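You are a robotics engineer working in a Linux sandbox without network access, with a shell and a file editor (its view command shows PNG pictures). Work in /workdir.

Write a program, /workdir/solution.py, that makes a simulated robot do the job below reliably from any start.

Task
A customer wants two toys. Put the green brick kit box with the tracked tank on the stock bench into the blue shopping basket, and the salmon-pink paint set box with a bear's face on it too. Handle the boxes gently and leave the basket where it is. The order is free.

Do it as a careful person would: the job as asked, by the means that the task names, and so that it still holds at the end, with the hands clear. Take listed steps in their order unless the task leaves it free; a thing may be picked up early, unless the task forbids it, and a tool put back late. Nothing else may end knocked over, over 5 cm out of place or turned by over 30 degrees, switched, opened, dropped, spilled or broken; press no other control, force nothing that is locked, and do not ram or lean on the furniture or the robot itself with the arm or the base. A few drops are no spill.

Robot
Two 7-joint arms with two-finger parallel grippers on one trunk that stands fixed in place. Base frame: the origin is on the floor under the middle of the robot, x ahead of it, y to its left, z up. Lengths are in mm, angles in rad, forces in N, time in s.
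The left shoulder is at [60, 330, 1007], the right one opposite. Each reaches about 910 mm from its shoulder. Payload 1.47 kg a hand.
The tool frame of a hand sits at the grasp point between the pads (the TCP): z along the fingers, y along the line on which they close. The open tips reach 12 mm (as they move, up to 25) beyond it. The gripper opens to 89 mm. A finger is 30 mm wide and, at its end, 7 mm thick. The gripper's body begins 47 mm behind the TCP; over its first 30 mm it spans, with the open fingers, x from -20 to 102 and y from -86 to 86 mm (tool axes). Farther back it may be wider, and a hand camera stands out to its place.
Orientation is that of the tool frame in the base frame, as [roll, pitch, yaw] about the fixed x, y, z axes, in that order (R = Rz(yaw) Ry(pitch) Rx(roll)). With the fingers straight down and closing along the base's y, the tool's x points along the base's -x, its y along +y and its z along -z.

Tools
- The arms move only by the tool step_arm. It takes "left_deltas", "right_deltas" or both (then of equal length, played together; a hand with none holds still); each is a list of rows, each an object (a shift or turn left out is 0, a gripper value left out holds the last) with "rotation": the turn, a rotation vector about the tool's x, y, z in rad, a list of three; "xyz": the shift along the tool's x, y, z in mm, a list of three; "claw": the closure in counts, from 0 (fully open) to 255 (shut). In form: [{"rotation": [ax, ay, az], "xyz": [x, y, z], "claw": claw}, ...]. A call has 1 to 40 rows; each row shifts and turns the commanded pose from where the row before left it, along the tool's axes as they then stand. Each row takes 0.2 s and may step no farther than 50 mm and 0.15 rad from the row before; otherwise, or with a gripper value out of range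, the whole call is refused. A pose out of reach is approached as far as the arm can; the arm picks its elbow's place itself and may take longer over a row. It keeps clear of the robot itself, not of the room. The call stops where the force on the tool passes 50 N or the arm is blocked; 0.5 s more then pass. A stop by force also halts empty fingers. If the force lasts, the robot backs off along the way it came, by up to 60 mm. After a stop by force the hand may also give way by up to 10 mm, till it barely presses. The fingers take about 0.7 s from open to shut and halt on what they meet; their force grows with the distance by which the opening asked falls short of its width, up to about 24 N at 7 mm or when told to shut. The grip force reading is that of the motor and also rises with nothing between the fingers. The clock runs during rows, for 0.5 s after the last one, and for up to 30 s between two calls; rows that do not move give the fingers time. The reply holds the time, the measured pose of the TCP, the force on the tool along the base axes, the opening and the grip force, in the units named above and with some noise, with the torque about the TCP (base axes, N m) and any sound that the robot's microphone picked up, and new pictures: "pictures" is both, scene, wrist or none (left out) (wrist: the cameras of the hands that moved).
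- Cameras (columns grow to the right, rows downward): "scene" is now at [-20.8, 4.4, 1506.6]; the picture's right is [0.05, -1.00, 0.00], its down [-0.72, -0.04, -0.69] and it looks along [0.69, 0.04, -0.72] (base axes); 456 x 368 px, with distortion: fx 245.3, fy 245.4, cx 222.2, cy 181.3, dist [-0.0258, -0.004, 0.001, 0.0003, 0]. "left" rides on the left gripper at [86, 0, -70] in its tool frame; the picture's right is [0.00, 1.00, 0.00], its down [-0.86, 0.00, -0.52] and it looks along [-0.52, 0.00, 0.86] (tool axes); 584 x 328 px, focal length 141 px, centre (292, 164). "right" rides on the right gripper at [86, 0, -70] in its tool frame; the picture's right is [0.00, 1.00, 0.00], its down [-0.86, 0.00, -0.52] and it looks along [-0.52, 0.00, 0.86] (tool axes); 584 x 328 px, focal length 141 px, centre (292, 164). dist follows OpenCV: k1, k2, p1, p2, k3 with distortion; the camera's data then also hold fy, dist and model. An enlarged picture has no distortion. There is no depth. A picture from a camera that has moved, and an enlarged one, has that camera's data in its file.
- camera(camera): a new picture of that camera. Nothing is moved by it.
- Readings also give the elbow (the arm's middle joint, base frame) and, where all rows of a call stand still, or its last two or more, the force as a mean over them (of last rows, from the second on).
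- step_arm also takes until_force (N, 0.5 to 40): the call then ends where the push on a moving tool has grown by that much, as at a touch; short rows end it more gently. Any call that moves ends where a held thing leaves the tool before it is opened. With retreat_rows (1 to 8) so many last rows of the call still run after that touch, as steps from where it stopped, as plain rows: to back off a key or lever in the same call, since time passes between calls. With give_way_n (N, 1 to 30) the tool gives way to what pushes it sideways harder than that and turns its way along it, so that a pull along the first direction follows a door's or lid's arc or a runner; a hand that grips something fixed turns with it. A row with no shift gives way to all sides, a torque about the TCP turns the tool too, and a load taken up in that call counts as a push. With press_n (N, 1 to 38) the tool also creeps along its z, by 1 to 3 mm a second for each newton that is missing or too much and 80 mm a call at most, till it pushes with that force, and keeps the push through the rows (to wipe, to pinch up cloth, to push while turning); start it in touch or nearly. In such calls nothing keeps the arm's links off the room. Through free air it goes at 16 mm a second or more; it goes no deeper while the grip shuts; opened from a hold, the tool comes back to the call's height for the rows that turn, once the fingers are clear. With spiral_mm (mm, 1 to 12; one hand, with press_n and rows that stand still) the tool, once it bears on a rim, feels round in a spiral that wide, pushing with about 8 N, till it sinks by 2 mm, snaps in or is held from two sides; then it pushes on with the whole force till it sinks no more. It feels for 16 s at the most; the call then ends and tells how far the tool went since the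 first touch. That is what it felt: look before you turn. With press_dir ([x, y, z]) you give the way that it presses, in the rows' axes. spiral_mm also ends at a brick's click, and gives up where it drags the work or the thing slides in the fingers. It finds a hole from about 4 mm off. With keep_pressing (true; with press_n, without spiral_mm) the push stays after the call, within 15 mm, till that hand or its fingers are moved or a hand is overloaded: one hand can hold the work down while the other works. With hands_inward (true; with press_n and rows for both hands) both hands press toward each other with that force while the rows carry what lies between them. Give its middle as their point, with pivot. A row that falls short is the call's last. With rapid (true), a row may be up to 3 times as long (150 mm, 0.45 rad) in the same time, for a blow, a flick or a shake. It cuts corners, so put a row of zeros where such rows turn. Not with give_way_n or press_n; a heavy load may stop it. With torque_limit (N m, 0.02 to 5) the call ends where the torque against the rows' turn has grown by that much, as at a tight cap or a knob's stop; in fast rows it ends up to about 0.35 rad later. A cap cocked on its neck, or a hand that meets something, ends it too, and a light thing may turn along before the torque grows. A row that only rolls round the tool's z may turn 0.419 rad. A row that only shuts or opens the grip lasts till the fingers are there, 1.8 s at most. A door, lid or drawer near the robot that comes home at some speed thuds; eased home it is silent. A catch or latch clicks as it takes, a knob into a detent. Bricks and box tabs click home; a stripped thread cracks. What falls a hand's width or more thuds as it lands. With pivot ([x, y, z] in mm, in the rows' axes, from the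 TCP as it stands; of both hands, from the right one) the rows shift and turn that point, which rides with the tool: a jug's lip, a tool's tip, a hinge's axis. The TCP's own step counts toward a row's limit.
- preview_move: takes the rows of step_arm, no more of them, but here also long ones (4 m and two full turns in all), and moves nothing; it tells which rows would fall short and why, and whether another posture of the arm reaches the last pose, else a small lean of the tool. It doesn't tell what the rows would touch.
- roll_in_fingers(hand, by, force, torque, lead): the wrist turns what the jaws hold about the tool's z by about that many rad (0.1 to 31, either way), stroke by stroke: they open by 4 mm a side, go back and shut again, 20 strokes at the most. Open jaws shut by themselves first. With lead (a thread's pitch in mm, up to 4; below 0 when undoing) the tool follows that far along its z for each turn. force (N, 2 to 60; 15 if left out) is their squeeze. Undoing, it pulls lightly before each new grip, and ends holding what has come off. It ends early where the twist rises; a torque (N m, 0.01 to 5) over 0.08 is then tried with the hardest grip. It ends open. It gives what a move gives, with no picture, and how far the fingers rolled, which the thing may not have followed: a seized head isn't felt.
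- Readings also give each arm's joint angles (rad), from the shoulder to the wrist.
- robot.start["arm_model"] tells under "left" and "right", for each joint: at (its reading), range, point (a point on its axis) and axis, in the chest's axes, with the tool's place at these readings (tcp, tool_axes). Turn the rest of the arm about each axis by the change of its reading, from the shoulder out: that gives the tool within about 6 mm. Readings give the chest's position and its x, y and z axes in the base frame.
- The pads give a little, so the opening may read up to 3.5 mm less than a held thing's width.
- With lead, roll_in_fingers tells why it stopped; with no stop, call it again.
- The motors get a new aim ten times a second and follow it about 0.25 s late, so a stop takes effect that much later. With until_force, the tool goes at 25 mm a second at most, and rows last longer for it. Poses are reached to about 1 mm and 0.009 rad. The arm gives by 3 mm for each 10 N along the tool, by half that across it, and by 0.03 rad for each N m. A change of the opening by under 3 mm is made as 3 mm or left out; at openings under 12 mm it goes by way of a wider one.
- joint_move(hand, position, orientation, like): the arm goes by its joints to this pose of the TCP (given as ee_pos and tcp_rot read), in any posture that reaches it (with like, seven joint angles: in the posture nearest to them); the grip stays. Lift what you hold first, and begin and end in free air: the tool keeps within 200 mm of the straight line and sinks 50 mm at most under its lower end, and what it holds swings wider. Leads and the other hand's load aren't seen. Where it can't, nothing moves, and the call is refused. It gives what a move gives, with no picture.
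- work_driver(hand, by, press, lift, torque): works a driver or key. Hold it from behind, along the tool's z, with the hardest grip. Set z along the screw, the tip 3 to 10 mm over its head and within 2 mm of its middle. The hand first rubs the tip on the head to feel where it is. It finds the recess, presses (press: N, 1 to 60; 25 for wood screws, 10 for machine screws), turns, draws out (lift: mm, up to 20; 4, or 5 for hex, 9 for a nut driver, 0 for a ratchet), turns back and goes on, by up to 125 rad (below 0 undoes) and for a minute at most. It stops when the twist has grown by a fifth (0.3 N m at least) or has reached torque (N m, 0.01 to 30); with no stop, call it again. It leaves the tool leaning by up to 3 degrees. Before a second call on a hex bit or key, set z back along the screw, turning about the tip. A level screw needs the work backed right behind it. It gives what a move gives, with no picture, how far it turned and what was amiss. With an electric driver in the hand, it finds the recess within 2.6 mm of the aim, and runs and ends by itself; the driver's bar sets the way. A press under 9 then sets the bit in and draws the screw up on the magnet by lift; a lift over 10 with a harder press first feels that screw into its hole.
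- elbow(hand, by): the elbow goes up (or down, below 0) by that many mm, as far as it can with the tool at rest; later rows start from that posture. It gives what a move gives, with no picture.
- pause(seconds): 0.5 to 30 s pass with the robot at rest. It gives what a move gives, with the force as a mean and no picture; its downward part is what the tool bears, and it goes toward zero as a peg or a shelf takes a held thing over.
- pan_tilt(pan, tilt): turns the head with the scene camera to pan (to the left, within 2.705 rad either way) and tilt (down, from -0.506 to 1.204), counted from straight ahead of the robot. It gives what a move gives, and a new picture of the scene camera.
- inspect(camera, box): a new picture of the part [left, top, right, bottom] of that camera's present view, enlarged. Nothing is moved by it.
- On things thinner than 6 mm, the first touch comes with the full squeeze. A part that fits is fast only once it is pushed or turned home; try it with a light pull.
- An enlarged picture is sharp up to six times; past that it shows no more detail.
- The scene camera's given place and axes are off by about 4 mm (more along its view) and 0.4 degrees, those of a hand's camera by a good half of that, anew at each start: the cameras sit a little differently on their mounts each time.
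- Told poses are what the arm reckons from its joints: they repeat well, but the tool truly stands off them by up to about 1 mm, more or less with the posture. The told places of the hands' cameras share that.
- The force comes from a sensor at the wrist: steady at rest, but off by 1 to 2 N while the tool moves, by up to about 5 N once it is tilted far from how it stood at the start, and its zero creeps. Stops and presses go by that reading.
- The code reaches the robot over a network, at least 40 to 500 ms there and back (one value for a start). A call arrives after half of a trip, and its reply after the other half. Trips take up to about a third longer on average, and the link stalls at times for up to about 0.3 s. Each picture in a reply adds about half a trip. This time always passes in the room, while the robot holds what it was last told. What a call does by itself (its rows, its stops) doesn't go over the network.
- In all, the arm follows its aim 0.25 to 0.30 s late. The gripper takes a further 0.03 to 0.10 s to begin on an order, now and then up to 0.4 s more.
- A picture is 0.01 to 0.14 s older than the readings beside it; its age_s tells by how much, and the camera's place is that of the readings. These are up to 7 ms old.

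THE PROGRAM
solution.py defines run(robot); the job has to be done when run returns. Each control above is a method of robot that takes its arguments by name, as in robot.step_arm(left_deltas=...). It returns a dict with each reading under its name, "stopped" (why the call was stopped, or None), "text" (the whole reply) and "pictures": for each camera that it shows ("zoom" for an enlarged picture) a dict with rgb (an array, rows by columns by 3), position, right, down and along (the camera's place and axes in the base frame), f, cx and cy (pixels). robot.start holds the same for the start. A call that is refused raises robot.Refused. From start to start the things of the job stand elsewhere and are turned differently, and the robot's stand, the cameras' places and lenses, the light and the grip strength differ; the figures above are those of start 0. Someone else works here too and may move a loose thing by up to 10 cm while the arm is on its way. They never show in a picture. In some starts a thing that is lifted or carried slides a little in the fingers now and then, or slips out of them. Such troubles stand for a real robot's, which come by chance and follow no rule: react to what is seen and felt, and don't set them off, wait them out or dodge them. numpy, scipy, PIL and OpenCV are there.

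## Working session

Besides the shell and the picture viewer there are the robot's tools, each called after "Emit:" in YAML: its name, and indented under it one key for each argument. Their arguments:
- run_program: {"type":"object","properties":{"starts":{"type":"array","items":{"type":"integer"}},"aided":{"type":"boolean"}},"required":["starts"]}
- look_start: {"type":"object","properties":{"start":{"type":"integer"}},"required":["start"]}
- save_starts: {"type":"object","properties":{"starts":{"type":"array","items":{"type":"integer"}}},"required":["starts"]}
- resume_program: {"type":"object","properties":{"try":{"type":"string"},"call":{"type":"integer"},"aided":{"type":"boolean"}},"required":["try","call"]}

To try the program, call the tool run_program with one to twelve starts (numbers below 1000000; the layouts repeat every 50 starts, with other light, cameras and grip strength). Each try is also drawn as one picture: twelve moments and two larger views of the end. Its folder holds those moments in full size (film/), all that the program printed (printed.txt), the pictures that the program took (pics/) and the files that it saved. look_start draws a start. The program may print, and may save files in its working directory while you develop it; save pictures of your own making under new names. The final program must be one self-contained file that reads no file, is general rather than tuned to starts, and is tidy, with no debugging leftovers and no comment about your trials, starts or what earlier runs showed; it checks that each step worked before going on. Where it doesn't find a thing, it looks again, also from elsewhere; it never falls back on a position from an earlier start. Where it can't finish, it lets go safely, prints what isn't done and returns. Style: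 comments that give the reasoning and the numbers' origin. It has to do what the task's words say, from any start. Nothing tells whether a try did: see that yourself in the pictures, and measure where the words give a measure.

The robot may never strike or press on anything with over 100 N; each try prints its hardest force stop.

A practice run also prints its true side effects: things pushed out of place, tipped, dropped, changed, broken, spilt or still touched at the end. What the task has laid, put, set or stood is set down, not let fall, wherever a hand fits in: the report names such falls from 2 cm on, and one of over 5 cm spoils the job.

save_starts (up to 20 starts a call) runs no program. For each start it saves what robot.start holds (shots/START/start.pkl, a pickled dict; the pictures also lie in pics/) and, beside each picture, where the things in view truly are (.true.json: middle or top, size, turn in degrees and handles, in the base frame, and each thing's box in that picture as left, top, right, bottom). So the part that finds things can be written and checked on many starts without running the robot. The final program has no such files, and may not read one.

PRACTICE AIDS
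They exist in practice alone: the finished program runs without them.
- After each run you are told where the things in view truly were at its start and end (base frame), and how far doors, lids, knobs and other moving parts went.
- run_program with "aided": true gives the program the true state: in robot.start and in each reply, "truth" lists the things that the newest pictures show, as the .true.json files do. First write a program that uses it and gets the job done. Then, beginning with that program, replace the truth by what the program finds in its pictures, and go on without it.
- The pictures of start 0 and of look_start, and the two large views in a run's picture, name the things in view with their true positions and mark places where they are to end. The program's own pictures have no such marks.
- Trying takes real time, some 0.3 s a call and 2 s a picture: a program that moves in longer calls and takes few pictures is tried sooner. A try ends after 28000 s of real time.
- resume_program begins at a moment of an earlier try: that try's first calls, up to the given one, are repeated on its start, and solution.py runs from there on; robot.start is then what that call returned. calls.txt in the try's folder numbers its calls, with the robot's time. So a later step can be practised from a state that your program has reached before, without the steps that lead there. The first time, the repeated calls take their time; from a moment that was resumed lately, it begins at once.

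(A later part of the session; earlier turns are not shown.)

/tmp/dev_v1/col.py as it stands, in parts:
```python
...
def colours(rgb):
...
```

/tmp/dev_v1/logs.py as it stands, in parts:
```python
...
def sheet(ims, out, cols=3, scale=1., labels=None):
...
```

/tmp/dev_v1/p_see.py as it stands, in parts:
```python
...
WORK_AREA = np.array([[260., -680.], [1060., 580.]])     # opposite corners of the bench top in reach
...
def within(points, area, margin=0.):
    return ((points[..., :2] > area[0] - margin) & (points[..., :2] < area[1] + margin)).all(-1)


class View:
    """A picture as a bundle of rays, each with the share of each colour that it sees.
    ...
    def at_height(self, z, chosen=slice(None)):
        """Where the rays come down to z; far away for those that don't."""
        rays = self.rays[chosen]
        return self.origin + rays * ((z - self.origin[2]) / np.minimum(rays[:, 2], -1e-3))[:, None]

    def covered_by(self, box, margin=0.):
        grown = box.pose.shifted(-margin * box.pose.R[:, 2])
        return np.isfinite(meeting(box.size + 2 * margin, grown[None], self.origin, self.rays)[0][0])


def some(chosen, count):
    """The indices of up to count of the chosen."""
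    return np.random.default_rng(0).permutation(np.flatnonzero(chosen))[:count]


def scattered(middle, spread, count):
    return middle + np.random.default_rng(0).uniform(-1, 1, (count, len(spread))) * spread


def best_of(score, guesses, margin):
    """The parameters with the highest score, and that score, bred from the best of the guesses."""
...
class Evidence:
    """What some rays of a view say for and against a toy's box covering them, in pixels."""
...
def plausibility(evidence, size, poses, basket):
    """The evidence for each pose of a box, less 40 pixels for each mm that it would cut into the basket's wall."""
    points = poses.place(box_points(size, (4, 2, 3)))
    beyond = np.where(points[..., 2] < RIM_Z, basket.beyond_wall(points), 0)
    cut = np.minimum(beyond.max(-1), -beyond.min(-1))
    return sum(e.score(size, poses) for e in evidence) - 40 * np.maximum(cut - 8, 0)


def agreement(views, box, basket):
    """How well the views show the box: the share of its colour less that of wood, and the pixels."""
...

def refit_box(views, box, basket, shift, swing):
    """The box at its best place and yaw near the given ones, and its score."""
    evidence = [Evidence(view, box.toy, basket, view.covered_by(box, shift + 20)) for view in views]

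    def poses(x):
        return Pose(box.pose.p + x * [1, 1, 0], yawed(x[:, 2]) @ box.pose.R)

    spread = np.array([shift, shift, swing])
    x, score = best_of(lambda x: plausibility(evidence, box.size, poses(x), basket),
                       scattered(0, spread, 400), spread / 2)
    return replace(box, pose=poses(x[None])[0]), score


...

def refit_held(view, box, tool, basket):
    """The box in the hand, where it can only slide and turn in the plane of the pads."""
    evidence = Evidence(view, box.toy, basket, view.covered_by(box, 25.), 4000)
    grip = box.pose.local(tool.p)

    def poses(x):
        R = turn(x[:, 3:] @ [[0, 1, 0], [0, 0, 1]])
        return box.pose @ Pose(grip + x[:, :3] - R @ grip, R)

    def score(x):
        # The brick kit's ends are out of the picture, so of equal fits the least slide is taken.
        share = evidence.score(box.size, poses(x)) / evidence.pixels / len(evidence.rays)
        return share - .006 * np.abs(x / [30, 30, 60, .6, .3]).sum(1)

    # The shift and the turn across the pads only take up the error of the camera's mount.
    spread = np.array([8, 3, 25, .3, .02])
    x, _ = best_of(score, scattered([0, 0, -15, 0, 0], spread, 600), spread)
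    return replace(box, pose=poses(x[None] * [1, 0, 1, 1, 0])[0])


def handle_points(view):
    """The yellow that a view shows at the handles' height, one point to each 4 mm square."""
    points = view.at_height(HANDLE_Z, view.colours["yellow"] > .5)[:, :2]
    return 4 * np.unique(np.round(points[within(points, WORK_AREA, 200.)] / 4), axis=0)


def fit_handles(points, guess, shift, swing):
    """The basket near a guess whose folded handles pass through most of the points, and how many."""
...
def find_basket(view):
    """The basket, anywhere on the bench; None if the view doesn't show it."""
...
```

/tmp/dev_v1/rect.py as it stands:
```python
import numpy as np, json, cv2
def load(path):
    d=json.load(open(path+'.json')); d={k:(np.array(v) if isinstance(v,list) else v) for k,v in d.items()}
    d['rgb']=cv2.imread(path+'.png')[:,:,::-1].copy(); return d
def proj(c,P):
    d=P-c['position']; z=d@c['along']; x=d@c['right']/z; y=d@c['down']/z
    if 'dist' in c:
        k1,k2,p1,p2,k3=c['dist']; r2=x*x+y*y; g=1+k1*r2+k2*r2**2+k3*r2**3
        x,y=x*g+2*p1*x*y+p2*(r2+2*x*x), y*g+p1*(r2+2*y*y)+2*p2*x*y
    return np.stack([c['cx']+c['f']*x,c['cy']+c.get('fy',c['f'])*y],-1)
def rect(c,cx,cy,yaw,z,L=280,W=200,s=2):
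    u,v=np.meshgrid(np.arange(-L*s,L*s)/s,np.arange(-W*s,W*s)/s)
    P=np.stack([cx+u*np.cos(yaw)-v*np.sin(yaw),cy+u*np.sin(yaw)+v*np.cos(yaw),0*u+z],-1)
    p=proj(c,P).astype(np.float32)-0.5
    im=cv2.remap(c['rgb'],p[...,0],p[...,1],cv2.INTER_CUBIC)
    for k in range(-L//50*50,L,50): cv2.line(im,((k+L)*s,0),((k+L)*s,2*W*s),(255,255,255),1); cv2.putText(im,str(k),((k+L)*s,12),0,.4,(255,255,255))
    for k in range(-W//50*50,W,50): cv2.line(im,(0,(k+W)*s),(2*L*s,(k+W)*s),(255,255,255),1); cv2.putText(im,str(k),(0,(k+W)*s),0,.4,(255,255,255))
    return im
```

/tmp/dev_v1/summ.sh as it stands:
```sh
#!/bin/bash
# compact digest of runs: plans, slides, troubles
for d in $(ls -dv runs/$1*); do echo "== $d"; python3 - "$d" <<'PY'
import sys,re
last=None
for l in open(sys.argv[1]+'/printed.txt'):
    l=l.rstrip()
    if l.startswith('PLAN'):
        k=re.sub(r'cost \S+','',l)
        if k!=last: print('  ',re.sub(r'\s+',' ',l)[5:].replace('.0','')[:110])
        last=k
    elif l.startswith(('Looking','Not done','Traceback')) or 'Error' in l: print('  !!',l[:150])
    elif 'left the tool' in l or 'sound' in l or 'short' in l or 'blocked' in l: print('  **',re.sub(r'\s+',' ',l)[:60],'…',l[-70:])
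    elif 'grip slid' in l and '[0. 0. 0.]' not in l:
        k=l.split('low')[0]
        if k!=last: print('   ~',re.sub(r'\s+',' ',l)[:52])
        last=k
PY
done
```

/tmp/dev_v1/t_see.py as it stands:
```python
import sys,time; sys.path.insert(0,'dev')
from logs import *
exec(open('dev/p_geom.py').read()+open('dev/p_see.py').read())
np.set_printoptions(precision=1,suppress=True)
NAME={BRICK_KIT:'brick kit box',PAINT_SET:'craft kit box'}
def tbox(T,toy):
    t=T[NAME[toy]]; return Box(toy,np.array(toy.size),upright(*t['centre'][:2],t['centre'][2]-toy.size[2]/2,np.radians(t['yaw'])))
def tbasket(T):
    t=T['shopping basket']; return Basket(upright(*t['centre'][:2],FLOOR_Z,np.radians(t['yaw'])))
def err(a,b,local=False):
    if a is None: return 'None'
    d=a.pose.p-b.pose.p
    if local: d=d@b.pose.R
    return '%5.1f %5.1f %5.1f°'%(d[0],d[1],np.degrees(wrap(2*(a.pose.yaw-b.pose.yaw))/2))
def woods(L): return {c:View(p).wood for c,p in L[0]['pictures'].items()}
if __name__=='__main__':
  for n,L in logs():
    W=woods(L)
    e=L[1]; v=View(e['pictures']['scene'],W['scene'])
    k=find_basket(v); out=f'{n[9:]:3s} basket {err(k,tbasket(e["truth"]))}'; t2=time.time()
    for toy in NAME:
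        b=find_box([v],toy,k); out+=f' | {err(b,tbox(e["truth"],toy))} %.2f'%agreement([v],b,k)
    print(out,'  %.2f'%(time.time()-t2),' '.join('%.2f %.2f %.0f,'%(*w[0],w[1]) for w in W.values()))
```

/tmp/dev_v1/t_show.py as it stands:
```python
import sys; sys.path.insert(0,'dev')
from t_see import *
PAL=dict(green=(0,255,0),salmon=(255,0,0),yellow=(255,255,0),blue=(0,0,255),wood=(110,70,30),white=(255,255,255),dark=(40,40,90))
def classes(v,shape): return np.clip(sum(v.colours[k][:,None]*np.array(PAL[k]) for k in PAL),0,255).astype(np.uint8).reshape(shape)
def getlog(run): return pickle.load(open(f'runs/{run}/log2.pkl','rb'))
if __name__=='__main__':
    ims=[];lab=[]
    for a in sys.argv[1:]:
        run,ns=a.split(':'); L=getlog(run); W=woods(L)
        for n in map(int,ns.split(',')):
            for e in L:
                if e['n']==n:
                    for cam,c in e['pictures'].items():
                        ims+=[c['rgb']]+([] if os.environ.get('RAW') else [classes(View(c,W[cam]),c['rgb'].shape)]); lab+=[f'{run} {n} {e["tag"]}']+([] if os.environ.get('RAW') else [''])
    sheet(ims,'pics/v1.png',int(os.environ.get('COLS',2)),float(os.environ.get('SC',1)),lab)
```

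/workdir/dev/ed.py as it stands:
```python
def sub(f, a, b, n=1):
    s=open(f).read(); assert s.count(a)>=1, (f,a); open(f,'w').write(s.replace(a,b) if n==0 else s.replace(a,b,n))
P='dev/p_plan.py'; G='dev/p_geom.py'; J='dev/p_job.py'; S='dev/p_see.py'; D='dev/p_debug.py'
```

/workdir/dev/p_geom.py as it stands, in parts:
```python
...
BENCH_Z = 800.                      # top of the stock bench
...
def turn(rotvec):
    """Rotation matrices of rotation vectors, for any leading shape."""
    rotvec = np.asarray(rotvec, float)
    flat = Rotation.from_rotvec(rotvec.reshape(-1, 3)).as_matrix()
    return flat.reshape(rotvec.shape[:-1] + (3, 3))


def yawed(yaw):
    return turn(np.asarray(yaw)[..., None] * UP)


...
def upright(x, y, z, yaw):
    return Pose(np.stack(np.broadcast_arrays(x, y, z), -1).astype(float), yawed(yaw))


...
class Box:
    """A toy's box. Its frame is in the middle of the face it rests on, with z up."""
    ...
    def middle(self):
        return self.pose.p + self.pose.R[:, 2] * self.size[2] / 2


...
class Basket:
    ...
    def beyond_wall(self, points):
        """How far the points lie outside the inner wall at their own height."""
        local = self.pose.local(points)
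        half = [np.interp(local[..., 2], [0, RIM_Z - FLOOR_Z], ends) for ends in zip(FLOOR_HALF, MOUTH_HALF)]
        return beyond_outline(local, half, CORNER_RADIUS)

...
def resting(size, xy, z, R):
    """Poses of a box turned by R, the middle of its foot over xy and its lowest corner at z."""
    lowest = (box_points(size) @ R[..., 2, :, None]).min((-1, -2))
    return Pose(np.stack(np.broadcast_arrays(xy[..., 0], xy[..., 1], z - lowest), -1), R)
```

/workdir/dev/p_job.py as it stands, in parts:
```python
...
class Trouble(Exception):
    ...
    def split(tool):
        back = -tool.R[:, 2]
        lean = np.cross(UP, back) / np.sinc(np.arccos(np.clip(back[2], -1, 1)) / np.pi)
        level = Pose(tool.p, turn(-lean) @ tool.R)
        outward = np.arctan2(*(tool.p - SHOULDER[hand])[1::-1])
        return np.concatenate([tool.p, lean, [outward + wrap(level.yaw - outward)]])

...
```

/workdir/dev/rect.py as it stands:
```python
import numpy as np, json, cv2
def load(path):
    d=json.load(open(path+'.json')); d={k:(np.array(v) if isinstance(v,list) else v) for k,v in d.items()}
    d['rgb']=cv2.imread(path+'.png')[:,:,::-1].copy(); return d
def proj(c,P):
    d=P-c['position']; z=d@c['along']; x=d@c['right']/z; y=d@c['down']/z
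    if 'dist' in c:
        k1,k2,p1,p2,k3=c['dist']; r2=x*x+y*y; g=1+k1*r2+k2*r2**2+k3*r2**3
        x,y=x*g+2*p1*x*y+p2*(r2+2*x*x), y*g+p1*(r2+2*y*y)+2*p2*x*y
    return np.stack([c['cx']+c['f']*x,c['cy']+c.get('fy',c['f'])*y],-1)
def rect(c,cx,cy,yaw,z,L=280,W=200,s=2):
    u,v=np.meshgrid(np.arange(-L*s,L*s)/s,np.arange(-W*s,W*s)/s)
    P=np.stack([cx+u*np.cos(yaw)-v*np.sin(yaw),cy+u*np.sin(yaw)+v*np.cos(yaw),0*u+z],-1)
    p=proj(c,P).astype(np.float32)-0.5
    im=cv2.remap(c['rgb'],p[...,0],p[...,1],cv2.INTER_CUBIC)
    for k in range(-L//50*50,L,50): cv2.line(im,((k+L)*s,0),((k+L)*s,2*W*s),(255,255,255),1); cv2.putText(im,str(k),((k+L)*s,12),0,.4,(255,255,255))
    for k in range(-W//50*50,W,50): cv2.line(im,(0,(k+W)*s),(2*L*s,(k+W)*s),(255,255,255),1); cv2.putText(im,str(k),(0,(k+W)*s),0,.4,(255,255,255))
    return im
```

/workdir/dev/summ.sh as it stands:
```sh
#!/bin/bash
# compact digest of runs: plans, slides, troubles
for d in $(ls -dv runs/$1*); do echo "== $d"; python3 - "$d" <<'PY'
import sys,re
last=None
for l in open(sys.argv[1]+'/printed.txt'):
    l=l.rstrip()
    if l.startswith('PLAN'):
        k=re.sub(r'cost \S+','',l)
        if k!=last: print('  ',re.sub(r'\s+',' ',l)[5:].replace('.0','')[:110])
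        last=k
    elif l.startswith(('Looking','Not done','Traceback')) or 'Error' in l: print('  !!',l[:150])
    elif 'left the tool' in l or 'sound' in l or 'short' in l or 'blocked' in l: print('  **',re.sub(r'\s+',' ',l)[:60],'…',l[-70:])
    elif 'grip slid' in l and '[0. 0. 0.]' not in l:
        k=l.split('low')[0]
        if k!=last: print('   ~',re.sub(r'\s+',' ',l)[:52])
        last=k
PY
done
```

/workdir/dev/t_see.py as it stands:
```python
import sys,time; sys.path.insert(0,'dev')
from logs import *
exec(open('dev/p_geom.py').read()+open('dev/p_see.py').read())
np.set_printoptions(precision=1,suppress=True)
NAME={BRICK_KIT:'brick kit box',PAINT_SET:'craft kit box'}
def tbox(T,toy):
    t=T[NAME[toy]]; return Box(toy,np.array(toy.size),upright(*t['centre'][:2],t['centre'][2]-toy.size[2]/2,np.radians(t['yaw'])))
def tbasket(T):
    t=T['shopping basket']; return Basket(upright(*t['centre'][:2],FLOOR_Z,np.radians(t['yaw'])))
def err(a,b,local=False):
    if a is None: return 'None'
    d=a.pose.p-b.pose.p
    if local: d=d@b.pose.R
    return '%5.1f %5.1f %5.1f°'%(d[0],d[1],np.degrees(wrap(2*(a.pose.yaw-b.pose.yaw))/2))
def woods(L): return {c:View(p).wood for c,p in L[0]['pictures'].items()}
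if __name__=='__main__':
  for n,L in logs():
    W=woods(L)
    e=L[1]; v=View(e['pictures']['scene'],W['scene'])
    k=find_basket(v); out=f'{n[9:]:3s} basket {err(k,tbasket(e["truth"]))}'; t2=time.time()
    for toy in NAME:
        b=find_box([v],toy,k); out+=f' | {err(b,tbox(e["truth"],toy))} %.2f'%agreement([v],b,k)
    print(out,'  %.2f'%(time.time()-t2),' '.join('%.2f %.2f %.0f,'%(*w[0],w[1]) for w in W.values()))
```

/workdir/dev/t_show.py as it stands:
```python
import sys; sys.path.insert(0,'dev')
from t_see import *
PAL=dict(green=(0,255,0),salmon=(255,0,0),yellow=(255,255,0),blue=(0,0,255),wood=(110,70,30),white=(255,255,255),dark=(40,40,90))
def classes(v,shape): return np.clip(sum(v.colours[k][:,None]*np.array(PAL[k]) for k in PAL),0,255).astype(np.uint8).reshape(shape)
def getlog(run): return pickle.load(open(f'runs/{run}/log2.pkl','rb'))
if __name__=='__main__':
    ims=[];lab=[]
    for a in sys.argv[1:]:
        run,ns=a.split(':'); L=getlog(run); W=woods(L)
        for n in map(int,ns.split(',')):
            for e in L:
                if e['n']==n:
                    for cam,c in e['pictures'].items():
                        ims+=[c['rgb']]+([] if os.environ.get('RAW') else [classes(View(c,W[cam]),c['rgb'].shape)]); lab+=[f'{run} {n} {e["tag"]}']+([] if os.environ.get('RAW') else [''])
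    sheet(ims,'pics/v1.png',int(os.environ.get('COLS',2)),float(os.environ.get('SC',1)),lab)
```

Emit:
run_program:
  starts: [100,103,106,108,110,112,115,116,117,118]
  aided: true

```text
start 100: the program ran to its end; ended at 123 s after 48 calls; force stops 0; side effects: none; picture: runs/013_start100/film.png
truly, at the start (base frame, mm): brick kit box middle [568.0, -272.0, 900.0], turned -178.0 degrees; shopping basket middle [819.0, -45.0, 908.0], turned 179.0 degrees; craft kit box middle [695.0, 316.0, 905.0], turned 19.0 degrees; right basket handle middle [653.0, -42.0, 1021.0], turned to -0.0 degrees (shut 0.0, open 97.0)
truly, at the end (base frame, mm): brick kit box middle [571.0, -406.0, 830.0], turned -178.0 degrees; shopping basket middle [819.0, -45.0, 908.0], turned 179.0 degrees; craft kit box middle [695.0, 316.0, 905.0], turned 19.0 degrees; right basket handle middle [653.0, -42.0, 1021.0], turned to -0.0 degrees (shut 0.0, open 97.0); left basket handle middle [985.0, -49.0, 1021.0], turned to -0.0 degrees (shut 0.0, open 97.0)
truly, parts that move: right basket handle turns from 0 (shut) to 97 (open) degrees: -0 at the start, -0 to -0 on the way, -0 at the end; left basket handle turns from 0 (shut) to 97 (open) degrees: -0 at the start, -0 to -0 on the way, -0 at the end

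start 103: the program ran to its end; ended at 125 s after 59 calls; force stops 0; side effects: craft pink was dropped, not set down; craft kit box was let fall 27 cm into its place; picture: runs/013_start103/film.png
truly, at the start (base frame, mm): brick kit box middle [482.0, -221.0, 900.0], turned 180.0 degrees; shopping basket middle [739.0, 139.0, 908.0], turned 77.0 degrees; craft kit box middle [473.0, 292.0, 905.0], turned 81.0 degrees; left basket handle middle [702.0, -23.0, 1021.0], turned to -0.0 degrees (shut 0.0, open 97.0)
truly, at the end (base frame, mm): brick kit box middle [755.0, 122.0, 903.0], turned -119.0 degrees; shopping basket middle [739.0, 139.0, 908.0], turned 77.0 degrees; craft kit box middle [727.0, 231.0, 908.0], turned 76.0 degrees
truly, parts that move: left basket handle turns from 0 (shut) to 97 (open) degrees: -0 at the start, -0 to -0 on the way, -0 at the end; right basket handle turns from 0 (shut) to 97 (open) degrees: -0 at the start, -0 to -0 on the way, -0 at the end; top bench drawer unit drawer slides from 0 (shut) to 475 (open) mm: 0 at the start, 0 to 0 on the way, 0 at the end

start 106: the program ran to its end; ended at 110 s after 49 calls; force stops 0; side effects: kit tank was dropped, not set down; brick kit box was let fall 31 cm into its place; picture: runs/013_start106/film.png
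truly, at the start (base frame, mm): brick kit box middle [575.0, -329.0, 900.0], turned 3.0 degrees; shopping basket middle [717.0, -45.0, 908.0], turned 178.0 degrees; craft kit box middle [596.0, 220.0, 905.0], turned -115.0 degrees; right basket handle middle [551.0, -40.0, 1021.0], turned to -0.0 degrees (shut 0.0, open 97.0)
truly, at the end (base frame, mm): brick kit box middle [685.0, -35.0, 843.0], turned -2.0 degrees; shopping basket middle [718.0, -38.0, 908.0], turned 178.0 degrees; craft kit box middle [596.0, 220.0, 905.0], turned -115.0 degrees
truly, parts that move: right basket handle turns from 0 (shut) to 97 (open) degrees: -0 at the start, -0 to -0 on the way, -0 at the end; left basket handle turns from 0 (shut) to 97 (open) degrees: -0 at the start, -0 to -0 on the way, -0 at the end

start 108: the program ran to its end; ended at 75 s after 31 calls; force stops 0; side effects: kit tank was dropped, not set down; brick kit box was let fall 29 cm into its place; picture: runs/013_start108/film.png
truly, at the start (base frame, mm): brick kit box middle [480.0, -346.0, 900.0], turned 25.0 degrees; shopping basket middle [650.0, -50.0, 908.0], turned 0.0 degrees; craft kit box middle [604.0, 418.0, 905.0], turned -30.0 degrees; left basket handle middle [484.0, -50.0, 1021.0], turned to -0.0 degrees (shut 0.0, open 97.0)
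truly, at the end (base frame, mm): brick kit box middle [643.0, -43.0, 833.0], turned 0.0 degrees; shopping basket middle [648.0, -48.0, 908.0], turned 0.0 degrees; craft kit box middle [604.0, 418.0, 905.0], turned -30.0 degrees
truly, parts that move: left basket handle turns from 0 (shut) to 97 (open) degrees: -0 at the start, -0 to -0 on the way, -0 at the end; right basket handle turns from 0 (shut) to 97 (open) degrees: -0 at the start, -0 to -0 on the way, -0 at the end

start 110: the program ran to its end; ended at 74 s after 31 calls; force stops 0; side effects: kit tank was dropped, not set down; brick kit box was let fall 32 cm into its place; picture: runs/013_start110/film.png
truly, at the start (base frame, mm): brick kit box middle [734.0, -266.0, 900.0], turned -159.0 degrees; shopping basket middle [650.0, 0.0, 908.0], turned 0.0 degrees; craft kit box middle [713.0, 294.0, 905.0], turned 80.0 degrees; left basket handle middle [484.0, 0.0, 1021.0], turned to -0.0 degrees (shut 0.0, open 97.0)
truly, at the end (base frame, mm): brick kit box middle [644.0, 12.0, 833.0], turned 180.0 degrees; shopping basket middle [647.0, 6.0, 908.0], turned 0.0 degrees; craft kit box middle [713.0, 294.0, 905.0], turned 80.0 degrees
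truly, parts that move: left basket handle turns from 0 (shut) to 97 (open) degrees: -0 at the start, -0 to -0 on the way, -0 at the end; right basket handle turns from 0 (shut) to 97 (open) degrees: -0 at the start, -0 to -0 on the way, -0 at the end

start 112: the program ran to its end; ended at 72 s after 31 calls; force stops 0; side effects: kit tank was dropped, not set down; brick kit box was let fall 28 cm into its place; picture: runs/013_start112/film.png
truly, at the start (base frame, mm): brick kit box middle [401.0, -437.0, 900.0], turned -8.0 degrees; shopping basket middle [559.0, -58.0, 908.0], turned 4.0 degrees; craft kit box middle [441.0, 206.0, 905.0], turned -141.0 degrees; left basket handle middle [394.0, -70.0, 1021.0], turned to -0.0 degrees (shut 0.0, open 97.0)
truly, at the end (base frame, mm): brick kit box middle [513.0, -367.0, 830.0], turned 14.0 degrees; shopping basket middle [559.0, -57.0, 908.0], turned 5.0 degrees; craft kit box middle [441.0, 206.0, 905.0], turned -141.0 degrees
truly, parts that move: left basket handle turns from 0 (shut) to 97 (open) degrees: -0 at the start, -0 to -0 on the way, -0 at the end; right basket handle turns from 0 (shut) to 97 (open) degrees: -0 at the start, -0 to -0 on the way, -0 at the end

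start 115: the program ran to its end; ended at 119 s after 56 calls; force stops 0; side effects: none; picture: runs/013_start115/film.png
truly, at the start (base frame, mm): brick kit box middle [663.0, -287.0, 900.0], turned 170.0 degrees; shopping basket middle [700.0, -50.0, 908.0], turned 0.0 degrees; craft kit box middle [481.0, 326.0, 905.0], turned 98.0 degrees; left basket handle middle [534.0, -50.0, 1021.0], turned to -0.0 degrees (shut 0.0, open 97.0)
truly, at the end (base frame, mm): brick kit box middle [694.0, -87.0, 903.0], turned -173.0 degrees; shopping basket middle [700.0, -50.0, 908.0], turned 0.0 degrees; craft kit box middle [473.0, 387.0, 826.0], turned -126.0 degrees
truly, parts that move: left basket handle turns from 0 (shut) to 97 (open) degrees: -0 at the start, -0 to -0 on the way, -0 at the end; right basket handle turns from 0 (shut) to 97 (open) degrees: -0 at the start, -0 to -0 on the way, -0 at the end; top bench drawer unit drawer slides from 0 (shut) to 475 (open) mm: 0 at the start, 0 to 0 on the way, 0 at the end

start 116: the program ran to its end; ended at 244 s after 91 calls; force stops 0; side effects: kit tank was dropped, not set down; brick kit box was let fall 24 cm into its place; picture: runs/013_start116/film.png
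truly, at the start (base frame, mm): brick kit box middle [561.0, -201.0, 900.0], turned -13.0 degrees; shopping basket middle [397.0, 170.0, 908.0], turned -87.0 degrees; craft kit box middle [754.0, 319.0, 905.0], turned -67.0 degrees; right basket handle middle [407.0, 4.0, 1021.0], turned to -0.0 degrees (shut 0.0, open 97.0); left basket handle middle [387.0, 335.0, 1021.0], turned to -0.0 degrees (shut 0.0, open 97.0)
truly, at the end (base frame, mm): brick kit box middle [351.0, 217.0, 935.0], turned 6.0 degrees; shopping basket middle [395.0, 165.0, 908.0], turned -86.0 degrees; craft kit box middle [754.0, 319.0, 905.0], turned -67.0 degrees; left basket handle middle [385.0, 331.0, 1021.0], turned to -0.0 degrees (shut 0.0, open 97.0)
truly, parts that move: right basket handle turns from 0 (shut) to 97 (open) degrees: -0 at the start, -0 to -0 on the way, -0 at the end; left basket handle turns from 0 (shut) to 97 (open) degrees: -0 at the start, -0 to -0 on the way, -0 at the end

start 117: the program ran to its end; ended at 134 s after 56 calls; force stops 0; side effects: none; picture: runs/013_start117/film.png
truly, at the start (base frame, mm): brick kit box middle [741.0, -322.0, 900.0], turned -39.0 degrees; shopping basket middle [605.0, -24.0, 908.0], turned 177.0 degrees; craft kit box middle [545.0, 345.0, 905.0], turned -31.0 degrees; right basket handle middle [439.0, -15.0, 1021.0], turned to -0.0 degrees (shut 0.0, open 97.0); sticky hand toy middle [455.0, -520.0, 814.0], turned -90.0 degrees
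truly, at the end (base frame, mm): brick kit box middle [607.0, -66.0, 903.0], turned 4.0 degrees; shopping basket middle [605.0, -24.0, 908.0], turned 177.0 degrees; craft kit box middle [349.0, 395.0, 826.0], turned 77.0 degrees
truly, parts that move: right basket handle turns from 0 (shut) to 97 (open) degrees: -0 at the start, -0 to -0 on the way, -0 at the end; left basket handle turns from 0 (shut) to 97 (open) degrees: -0 at the start, -0 to -0 on the way, -0 at the end; top bench drawer unit drawer slides from 0 (shut) to 475 (open) mm: 0 at the start, 0 to 0 on the way, 0 at the end

start 118: the program ran to its end; ended at 75 s after 31 calls; force stops 0; side effects: kit tank was dropped, not set down; picture: runs/013_start118/film.png
truly, at the start (base frame, mm): brick kit box middle [506.0, -297.0, 900.0], turned 159.0 degrees; shopping basket middle [632.0, 26.0, 908.0], turned -4.0 degrees; craft kit box middle [506.0, 263.0, 905.0], turned 171.0 degrees; left basket handle middle [466.0, 37.0, 1021.0], turned to -0.0 degrees (shut 0.0, open 97.0)
truly, at the end (base frame, mm): brick kit box middle [564.0, -382.0, 831.0], turned 175.0 degrees; shopping basket middle [633.0, 33.0, 908.0], turned -5.0 degrees; craft kit box middle [506.0, 263.0, 905.0], turned 171.0 degrees
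truly, parts that move: left basket handle turns from 0 (shut) to 97 (open) degrees: -0 at the start, -0 to -0 on the way, -0 at the end; right basket handle turns from 0 (shut) to 97 (open) degrees: -0 at the start, -0 to -0 on the way, -0 at the end
```

```bash
cd /workdir; sed -i "s/l.startswith(('Looking','Not done','Traceback'))/l.startswith(('Looking','Not done','Traceback','DROP'))/" dev/summ.sh; dev/summ.sh 013 | grep -v '^   green\|^   salmon' | cut -c1-100 | uniq -c | cut -c5-; dev/summ.sh 013_start116 | head -8
```

```text
  1 == runs/013_start100
  1   **  19 47.2 r lift<_run [565, -272, 1090] F [0.7, 0.2, -0.2] w  … e held thing left the tool; the 
  1   !! Looking again the brick kit box slipped out
  1   !! Looking again the brick kit box is no longer where it was
  3   !! Looking again the brick kit box isn't in sight
  1   !! Traceback (most recent call last):
  1   !! UnboundLocalError: cannot access local variable 'c' where it is not associated with a value
  1 == runs/013_start103
  1   !! DROP salmon at 0.72
  1 == runs/013_start106
  1   **  19 46.5 r lift<_run [571, -327, 1104] F [-0.5, -0.1, -0.2]  … e held thing left the tool; the 
  1   !! Looking again the brick kit box slipped out
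  1   !! DROP green at 0.67
  1 == runs/013_start108
  1   !! DROP green at 0.99
  1 == runs/013_start110
  1   !! DROP green at 0.84
  1 == runs/013_start112
  1    ~  grip slid [-0. 0. -0.3] turn -2.3 low 1061 [ 396.1 
  1   !! DROP green at 0.70
  1 == runs/013_start115
  1   !! DROP salmon at 0.59
  1 == runs/013_start116
  1   **  19 55.4 r lift<_run [558, -201, 1246] F [0.5, 0.3, 0.4] w 0 … e held thing left the tool; the 
  1   !! Looking again the brick kit box slipped out
  1   **  40 115.9 r lift<_run [564, -202, 1247] F [0.3, -0.1, -0.5]  … e held thing left the tool; the 
  1   !! Looking again the brick kit box slipped out
  1   **  58 162.7 r lift<_run [560, -200, 1090] F [0.3, -0.2, -0.3]  … e held thing left the tool; the 
  1   !! Looking again the brick kit box slipped out
  1   !! DROP green at 0.62
  1 == runs/013_start117
  1   !! DROP salmon at 0.38
  1 == runs/013_start118
  1   !! DROP green at 0.59
== runs/013_start116
   green right cost 0.6/1.2 tilt 28 [ -0. 0. 181.] askew -0 [[0, 0, 0], [0, 0, 0]] [ 5. -37.] -173
   green right cost 0.6/1.2 tilt 28 [ -0. 0. 181.] askew 0 [[0, 0, 0], [0, 0, 0]] [ 5. -37.] -173
  **  19 55.4 r lift<_run [558, -201, 1246] F [0.5, 0.3, 0.4] w 0 … e held thing left the tool; the commanded pose is now the measured one
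  !! Looking again the brick kit box slipped out
   green right cost 0.6/1.2 tilt 28 [ -0. 0. 181.] askew -0 [[0, 0, 0], [0, 0, 0]] [-5. 37.] 7
  **  40 115.9 r lift<_run [564, -202, 1247] F [0.3, -0.1, -0.5]  … e held thing left the tool; the commanded pose is now the measured one
  !! Looking again the brick kit box slipped out
```

```bash
cd /workdir; export OMP_NUM_THREADS=1; python3 - <<'E'
import sys,json; sys.path.insert(0,'dev')
from logs import *
ims=[];lab=[]
for r,h in [('012_start101','right'),('012_start113','right'),('013_start106','left'),('013_start108','left'),('013_start116','left'),('013_start117','left'),('013_start115','left'),('013_start118','right')]:
    L=pickle.load(open(f'runs/{r}/log2.pkl','rb'))
    ims.append(L[-4]['pictures']['scene']['rgb'][40:320]); lab.append(r)
    ims.append(cv2.resize(L[-3 if h=='left' else -2]['pictures'][h]['rgb'][:280,64:520],None,fx=1,fy=1)); lab.append(h)
sheet(ims,'pics/v1.png',4,1,lab)
for i in range(20):
    t={x['name']:x for x in json.load(open(f'shots/{i}/pics/000_scene.true.json'))['things']}
    print(i,[(k[:8],v.get('centre'),v.get('yaw')) for k,v in t.items() if 'drawer' in k or 'shopping' in k])
E
```

```text
0 [('shopping', [819.0, -45.0, 908.0], 179.0)]
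1 [('shopping', [526.0, -27.0, 908.0], 178.0)]
2 [('shopping', [650.0, -50.0, 908.0], 0.0)]
3 [('shopping', [739.0, 139.0, 908.0], 77.0)]
4 [('shopping', [799.0, 26.0, 908.0], 5.0)]
5 [('shopping', [570.0, -4.0, 908.0], -6.0)]
6 [('shopping', [717.0, -45.0, 908.0], 178.0)]
7 [('shopping', [878.0, 14.0, 908.0], 88.0)]
8 [('shopping', [650.0, -50.0, 908.0], 0.0)]
9 [('shopping', [680.0, -10.0, 908.0], -5.0)]
10 [('shopping', [650.0, 0.0, 908.0], 0.0)]
11 [('shopping', [607.0, -17.0, 908.0], 175.0)]
12 [('shopping', [559.0, -58.0, 908.0], 4.0)]
13 [('shopping', [665.0, -54.0, 908.0], -8.0)]
14 [('shopping', [772.0, 111.0, 908.0], -83.0)]
15 [('shopping', [700.0, -50.0, 908.0], 0.0)]
16 [('shopping', [397.0, 170.0, 908.0], -86.0)]
17 [('shopping', [605.0, -24.0, 908.0], 177.0)]
18 [('shopping', [632.0, 26.0, 908.0], -4.0)]
19 [('shopping', [683.0, -69.0, 908.0], 177.0)]
```

View /workdir/pics/v1.png

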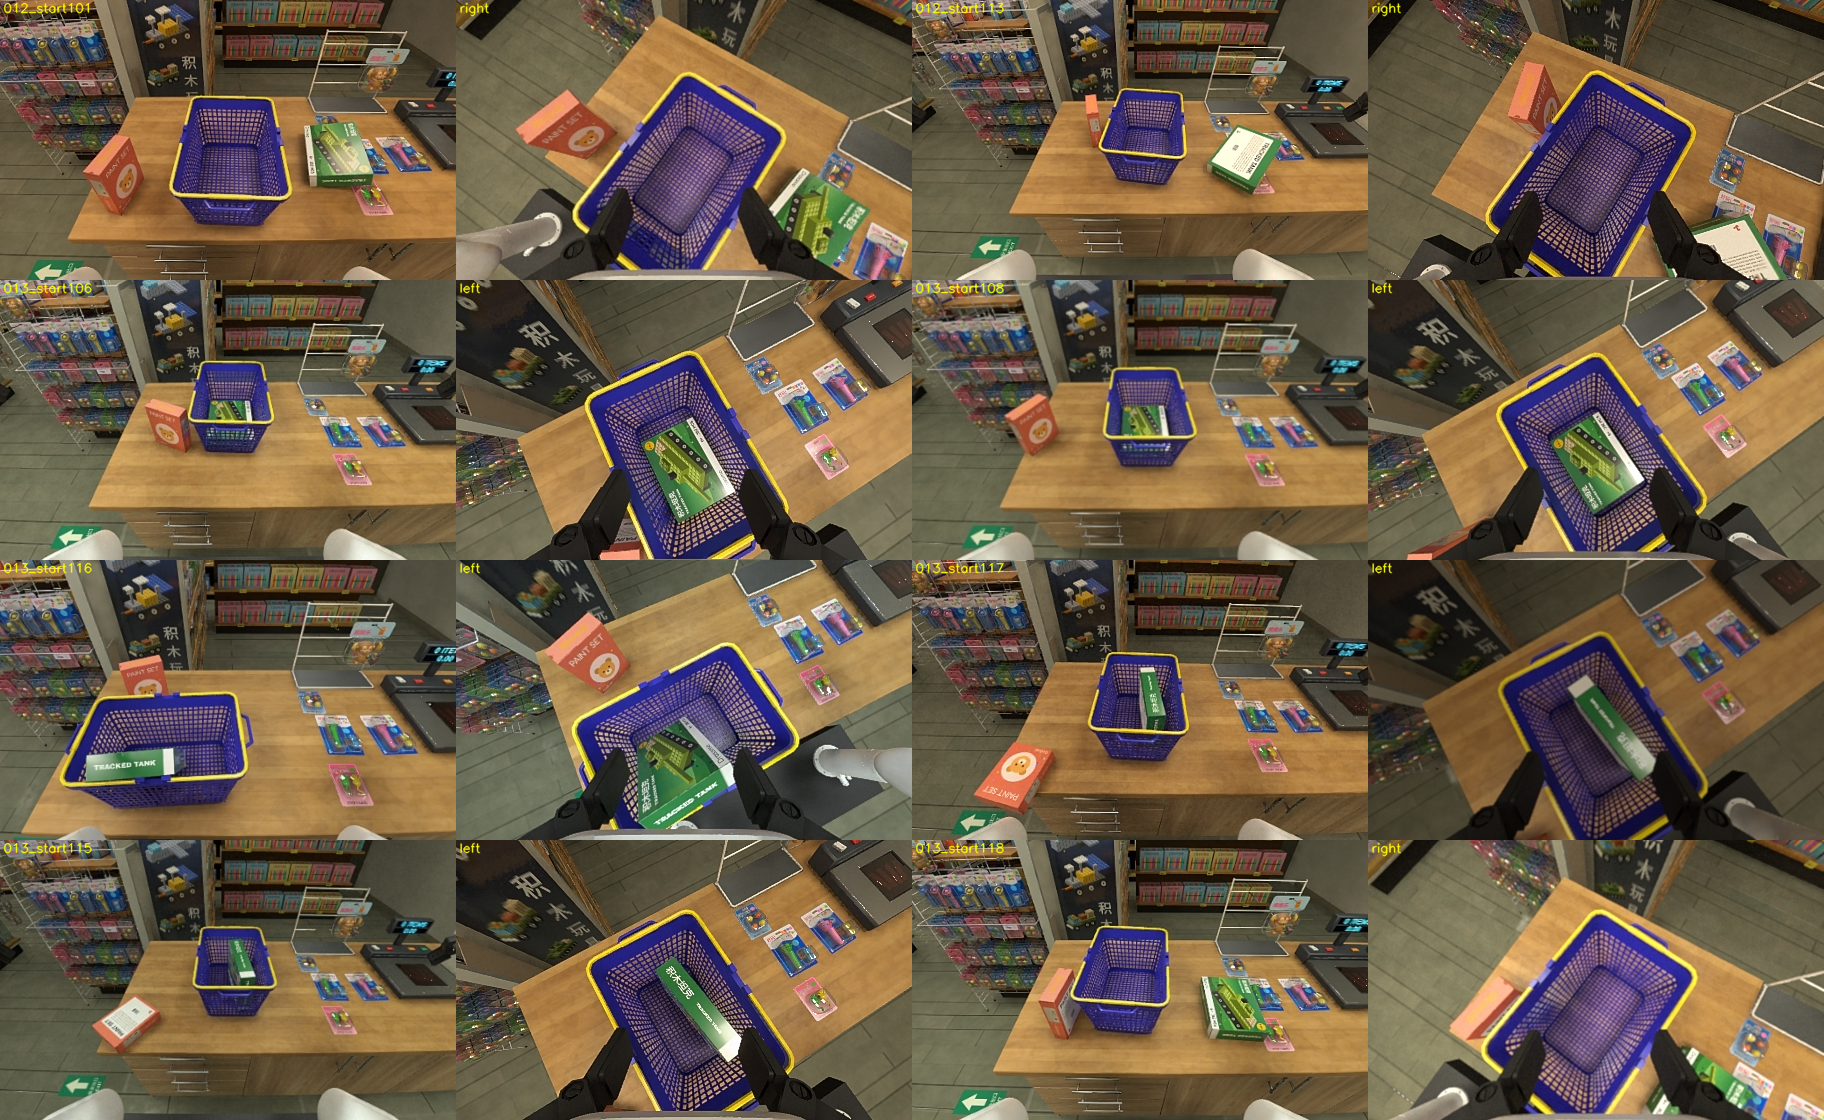

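```bash
cd /workdir; python3 - <<'E'
import sys; sys.path.insert(0,'dev')
from ed import *
s=open(S).read()
a=s.index('def refit_box'); b=s.index('def refit_held')
s=s[:a]+'''def refit_box(views, box, basket, shift, swing, roll=0.):
    """The box at its best place, yaw and roll about its foot's long edge near the given ones, and its score."""
    evidence = [Evidence(view, box.toy, basket, view.covered_by(box, shift + 20)) for view in views]

    def poses(x):
        R = yawed(x[:, 2]) @ box.pose.R @ turn(x[:, 3:] * [1, 0, 0])
        return resting(box.size, box.middle[:2] + x[:, :2] - R[:, :2, 2] * box.size[2] / 2, BENCH_Z, R)

    spread = np.array([shift, shift, swing, roll])
    x, score = best_of(lambda x: plausibility(evidence, box.size, poses(x), basket),
                       scattered(0, spread, 800 if roll else 400), spread / 2)
    return replace(box, pose=poses(x[None])[0]), score


def best_attitude(views, box, basket):
    """The box near its place, upright or on end, standing or fallen over, whichever fits best."""
    fits = []
    # The freer fits always gain a little by chance, so their scores count for less.
    for size, fallen, weight in ((box.size, 0, 1.), (box.size[::-1], 0, .93), (box.size, 1, .93), (box.size[::-1], 1, .9)):
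        rough, _ = refit_box(views, replace(box, size=size), basket, 110., np.pi / 2, fallen * np.pi / 2)
        fit, score = refit_box(views, rough, basket, 25., .2, fallen * .2)
        fits.append((weight * score, fit))
    FITS.append(fits)
    return max(fits, key=lambda fit: fit[0])[1]


FITS = []


def find_box(views, toy, basket):
    """The toy's box, anywhere on the bench or in the basket; None if the views don't show it."""
    size, rng = np.array(toy.size), np.random.default_rng(0)
    places, evidence = [], []
    for view in views:
        over_bench = within(view.at_height(BENCH_Z + 100), WORK_AREA, 100.)
        own = some(over_bench & (view.colours[toy.colour] > .5), 600)
        places.append(view.at_height(BENCH_Z + rng.uniform(40, 200, len(own)), own))
        evidence.append(Evidence(view, toy, basket, over_bench, 6000))
    places = np.concatenate(places)
    x, y, _ = places[within(places, WORK_AREA)].T
    if not len(x):
        return None
    guesses = upright(x, y, BENCH_Z, rng.uniform(0, np.pi, len(x)))
    scores = sum(e.score(size, guesses) for e in evidence)
    # Goods on the shelves have these colours too, so the best few places are tried.
    for _ in range(6):
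        guess = guesses[scores.argmax()]
        box = best_attitude(views, Box(toy, size, guess), basket)
        if agreement(views, box, basket) > .25:
            return box
        scores[np.linalg.norm(guesses.p - guess.p, axis=1) < 170] = -np.inf
    return None


'''+s[b:]
open(S,'w').write(s)
E
cat > dev/t_fall.py <<'E'
# attitudes: scores of each hypothesis on logged surveys
import sys; sys.path.insert(0,'dev')
from t_see import *
from multiprocessing import Pool
cv2.setNumThreads(1)
def tilt(b): return np.degrees(np.arccos(np.clip(abs(b.pose.R[2,1]),0,1)))   # 0 = flat, 90 = standing
def work(f):
    L=pickle.load(open(f,'rb')); W=woods(L); n=f.split('/')[-2]; out=[]
    sets=[]
    if n[:3] in('012','013') and len(L)>5 and list(L[-1]['pictures'])==['scene']:
        sets=[(L[-4],L[-3]),(L[-4],L[-2])]
    else:
        sets=[(a,b) for a,b in zip(L,L[1:]) if a['tag'].startswith('look_with_head') and b['tag'].startswith('survey')][:int(os.environ.get('NS',3))]
    for a,b in sets:
        cam=next(iter(b['pictures'])); vs=[View(a['pictures']['scene'],W['scene']),View(b['pictures'][cam],W[cam])]
        k=find_basket(vs[0]); k,_=fit_handles(handle_points(vs[1]),k.pose,25.,.08)
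        for toy in NAME:
            FITS.clear(); t0=time.time(); box=find_box(vs,toy,k); t=b['truth'][NAME[toy]]
            d=np.full(3,999.) if box is None else box.middle-t['centre']
            fits=FITS[-1]; top=max(s for s,_ in fits)
            odd=t['tilt']>3 or box is None or np.abs(d).max()>14 or box.pose.R[2,2]<.999 or box.size[0]!=toy.size[0]
            out.append((odd,f"{n[:3]}_{n[9:]:3s} {b['n']:3d} {cam[0]} {toy.colour[0]} true tilt {t['tilt']:2d} in={int(k.beyond_wall(np.array(t['centre']))<0)} err {d.round().astype(int)} "+('' if box is None else f'lean {90-tilt(box):2.0f} h{box.size[2]:.0f} ag {agreement(vs,box,k):.2f} ')+' '.join('%.2f'%(s/top) for s,_ in fits)+f' n{len(FITS)} {time.time()-t0:.0f}s', fits[0][0]/max(s for s,_ in fits[1:]), 0 if box is None else agreement(vs,box,k)))
    return out
if __name__=='__main__':
    fs=sorted(sum((glob.glob(p) for p in sys.argv[1:]),[]))
    R=sum(Pool(2).map(work,fs,1),[])
    for r in R:
        if r[0]: print(r[1])
    ok=[r for r in R if not r[0]]
    print(len(ok),'plain; margins',np.sort([r[2] for r in ok])[:6].round(2).tolist(),'agree',np.sort([r[3] for r in ok])[:6].round(2).tolist())
E
export OMP_NUM_THREADS=1; time python3 dev/t_fall.py 'runs/012_start10[15]/log2.pkl' 'runs/012_start113/log2.pkl' 'runs/013*/log2.pkl'
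```

```text
012_101  26 l g true tilt 74 in=0 err [ 2 -9 -2] lean 76 h200 ag 0.46 0.74 0.46 1.00 0.94 n1 2s
012_101  26 l s true tilt  0 in=0 err [1 2 1] lean  3 h210 ag 0.69 0.99 0.65 1.00 0.80 n1 2s
012_101  29 r g true tilt 74 in=0 err [ 10 -22 -11] lean 81 h200 ag 0.47 0.80 0.49 1.00 0.91 n1 2s
012_105  26 l g true tilt 90 in=0 err [3 2 3] lean 88 h200 ag 0.40 0.53 -0.09 1.00 0.95 n3 7s
012_105  29 r g true tilt 90 in=0 err [-2  7 10] lean 84 h200 ag 0.32 0.61 0.55 1.00 0.97 n1 3s
012_113  26 l g true tilt 85 in=0 err [ 3 -3 -2] lean 75 h280 ag 0.30 0.61 0.20 0.88 1.00 n1 3s
012_113  29 r g true tilt 85 in=0 err [999 999 999] 0.75 0.92 0.93 1.00 n6 14s
013_100  26 r g true tilt 90 in=0 err [  2 -25  29] lean 72 h200 ag 0.46 0.69 0.44 1.00 0.90 n1 3s
013_100  36 r g true tilt 90 in=0 err [-10 -17  30] lean 72 h200 ag 0.44 0.67 0.56 1.00 0.90 n2 5s
013_106  44 l g true tilt 89 in=1 err [-2  3  5] lean 79 h200 ag 0.44 0.06 0.04 1.00 0.98 n4 9s
013_106  47 r g true tilt 89 in=1 err [-6  5  1] lean 82 h200 ag 0.43 0.08 -0.07 1.00 1.00 n2 5s
013_108  26 l g true tilt 90 in=1 err [ 1 -2  7] lean 84 h200 ag 0.44 0.12 0.04 1.00 0.99 n3 7s
013_108  26 l s true tilt  0 in=0 err [25 19 -8] lean 40 h210 ag 0.51 1.00 0.67 1.00 0.78 n4 9s
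013_108  29 r g true tilt 90 in=1 err [ 1 -2  6] lean 86 h280 ag 0.44 0.17 0.09 0.96 1.00 n2 5s
013_110  26 l g true tilt 90 in=1 err [ 3 -1  6] lean 85 h200 ag 0.27 0.29 0.15 1.00 0.98 n3 7s
013_110  29 r g true tilt 90 in=1 err [ 2 -2  6] lean 85 h200 ag 0.25 0.22 0.24 1.00 0.92 n2 4s
013_112  26 l g true tilt 90 in=0 err [999 999 999] 0.56 0.08 0.97 1.00 n6 13s
013_112  29 r g true tilt 90 in=0 err [999 999 999] 0.42 0.48 0.89 1.00 n6 15s
013_115  51 l s true tilt 90 in=0 err [-3  6  1] lean 90 h160 ag 0.41 0.67 0.91 0.99 1.00 n2 4s
013_115  54 r s true tilt 90 in=0 err [-5  6  2] lean 89 h160 ag 0.42 0.41 0.53 0.97 1.00 n1 3s
013_116  86 l g true tilt 90 in=1 err [ 2  2 -5] lean 36 h280 ag 0.61 0.54 0.58 0.74 1.00 n1 3s
013_116  89 r g true tilt 90 in=1 err [ 3 -1 -5] lean 37 h280 ag 0.58 0.46 0.41 0.61 1.00 n1 2s
013_117  51 l s true tilt 90 in=0 err [999 999 999] 0.82 -0.53 1.00 0.84 n6 13s
013_117  54 r s true tilt 90 in=0 err [-32  -2  67] lean 45 h210 ag 0.37 0.62 0.73 1.00 1.00 n1 2s
013_118  26 l g true tilt 90 in=0 err [ 1 -7  6] lean 87 h280 ag 0.41 0.53 -0.01 0.98 1.00 n1 2s
013_118  29 r g true tilt 90 in=0 err [-5 -3 31] lean 70 h200 ag 0.48 0.80 0.48 1.00 0.96 n1 2s
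28 plain; margins [0.98, 1.01, 1.02, 1.02, 1.02, 1.02] agree [0.41, 0.42, 0.46, 0.46, 0.49, 0.51]
real	1m54.725s
user	3m45.874s
sys	0m0.700s
```

```bash
cd /workdir; export OMP_NUM_THREADS=1; SC=.8 COLS=4 python3 dev/t_show.py 013_start112:24,29 013_start117:49,54 013_start108:24,26 013_start110:24,29
```

```text
(no output)
```

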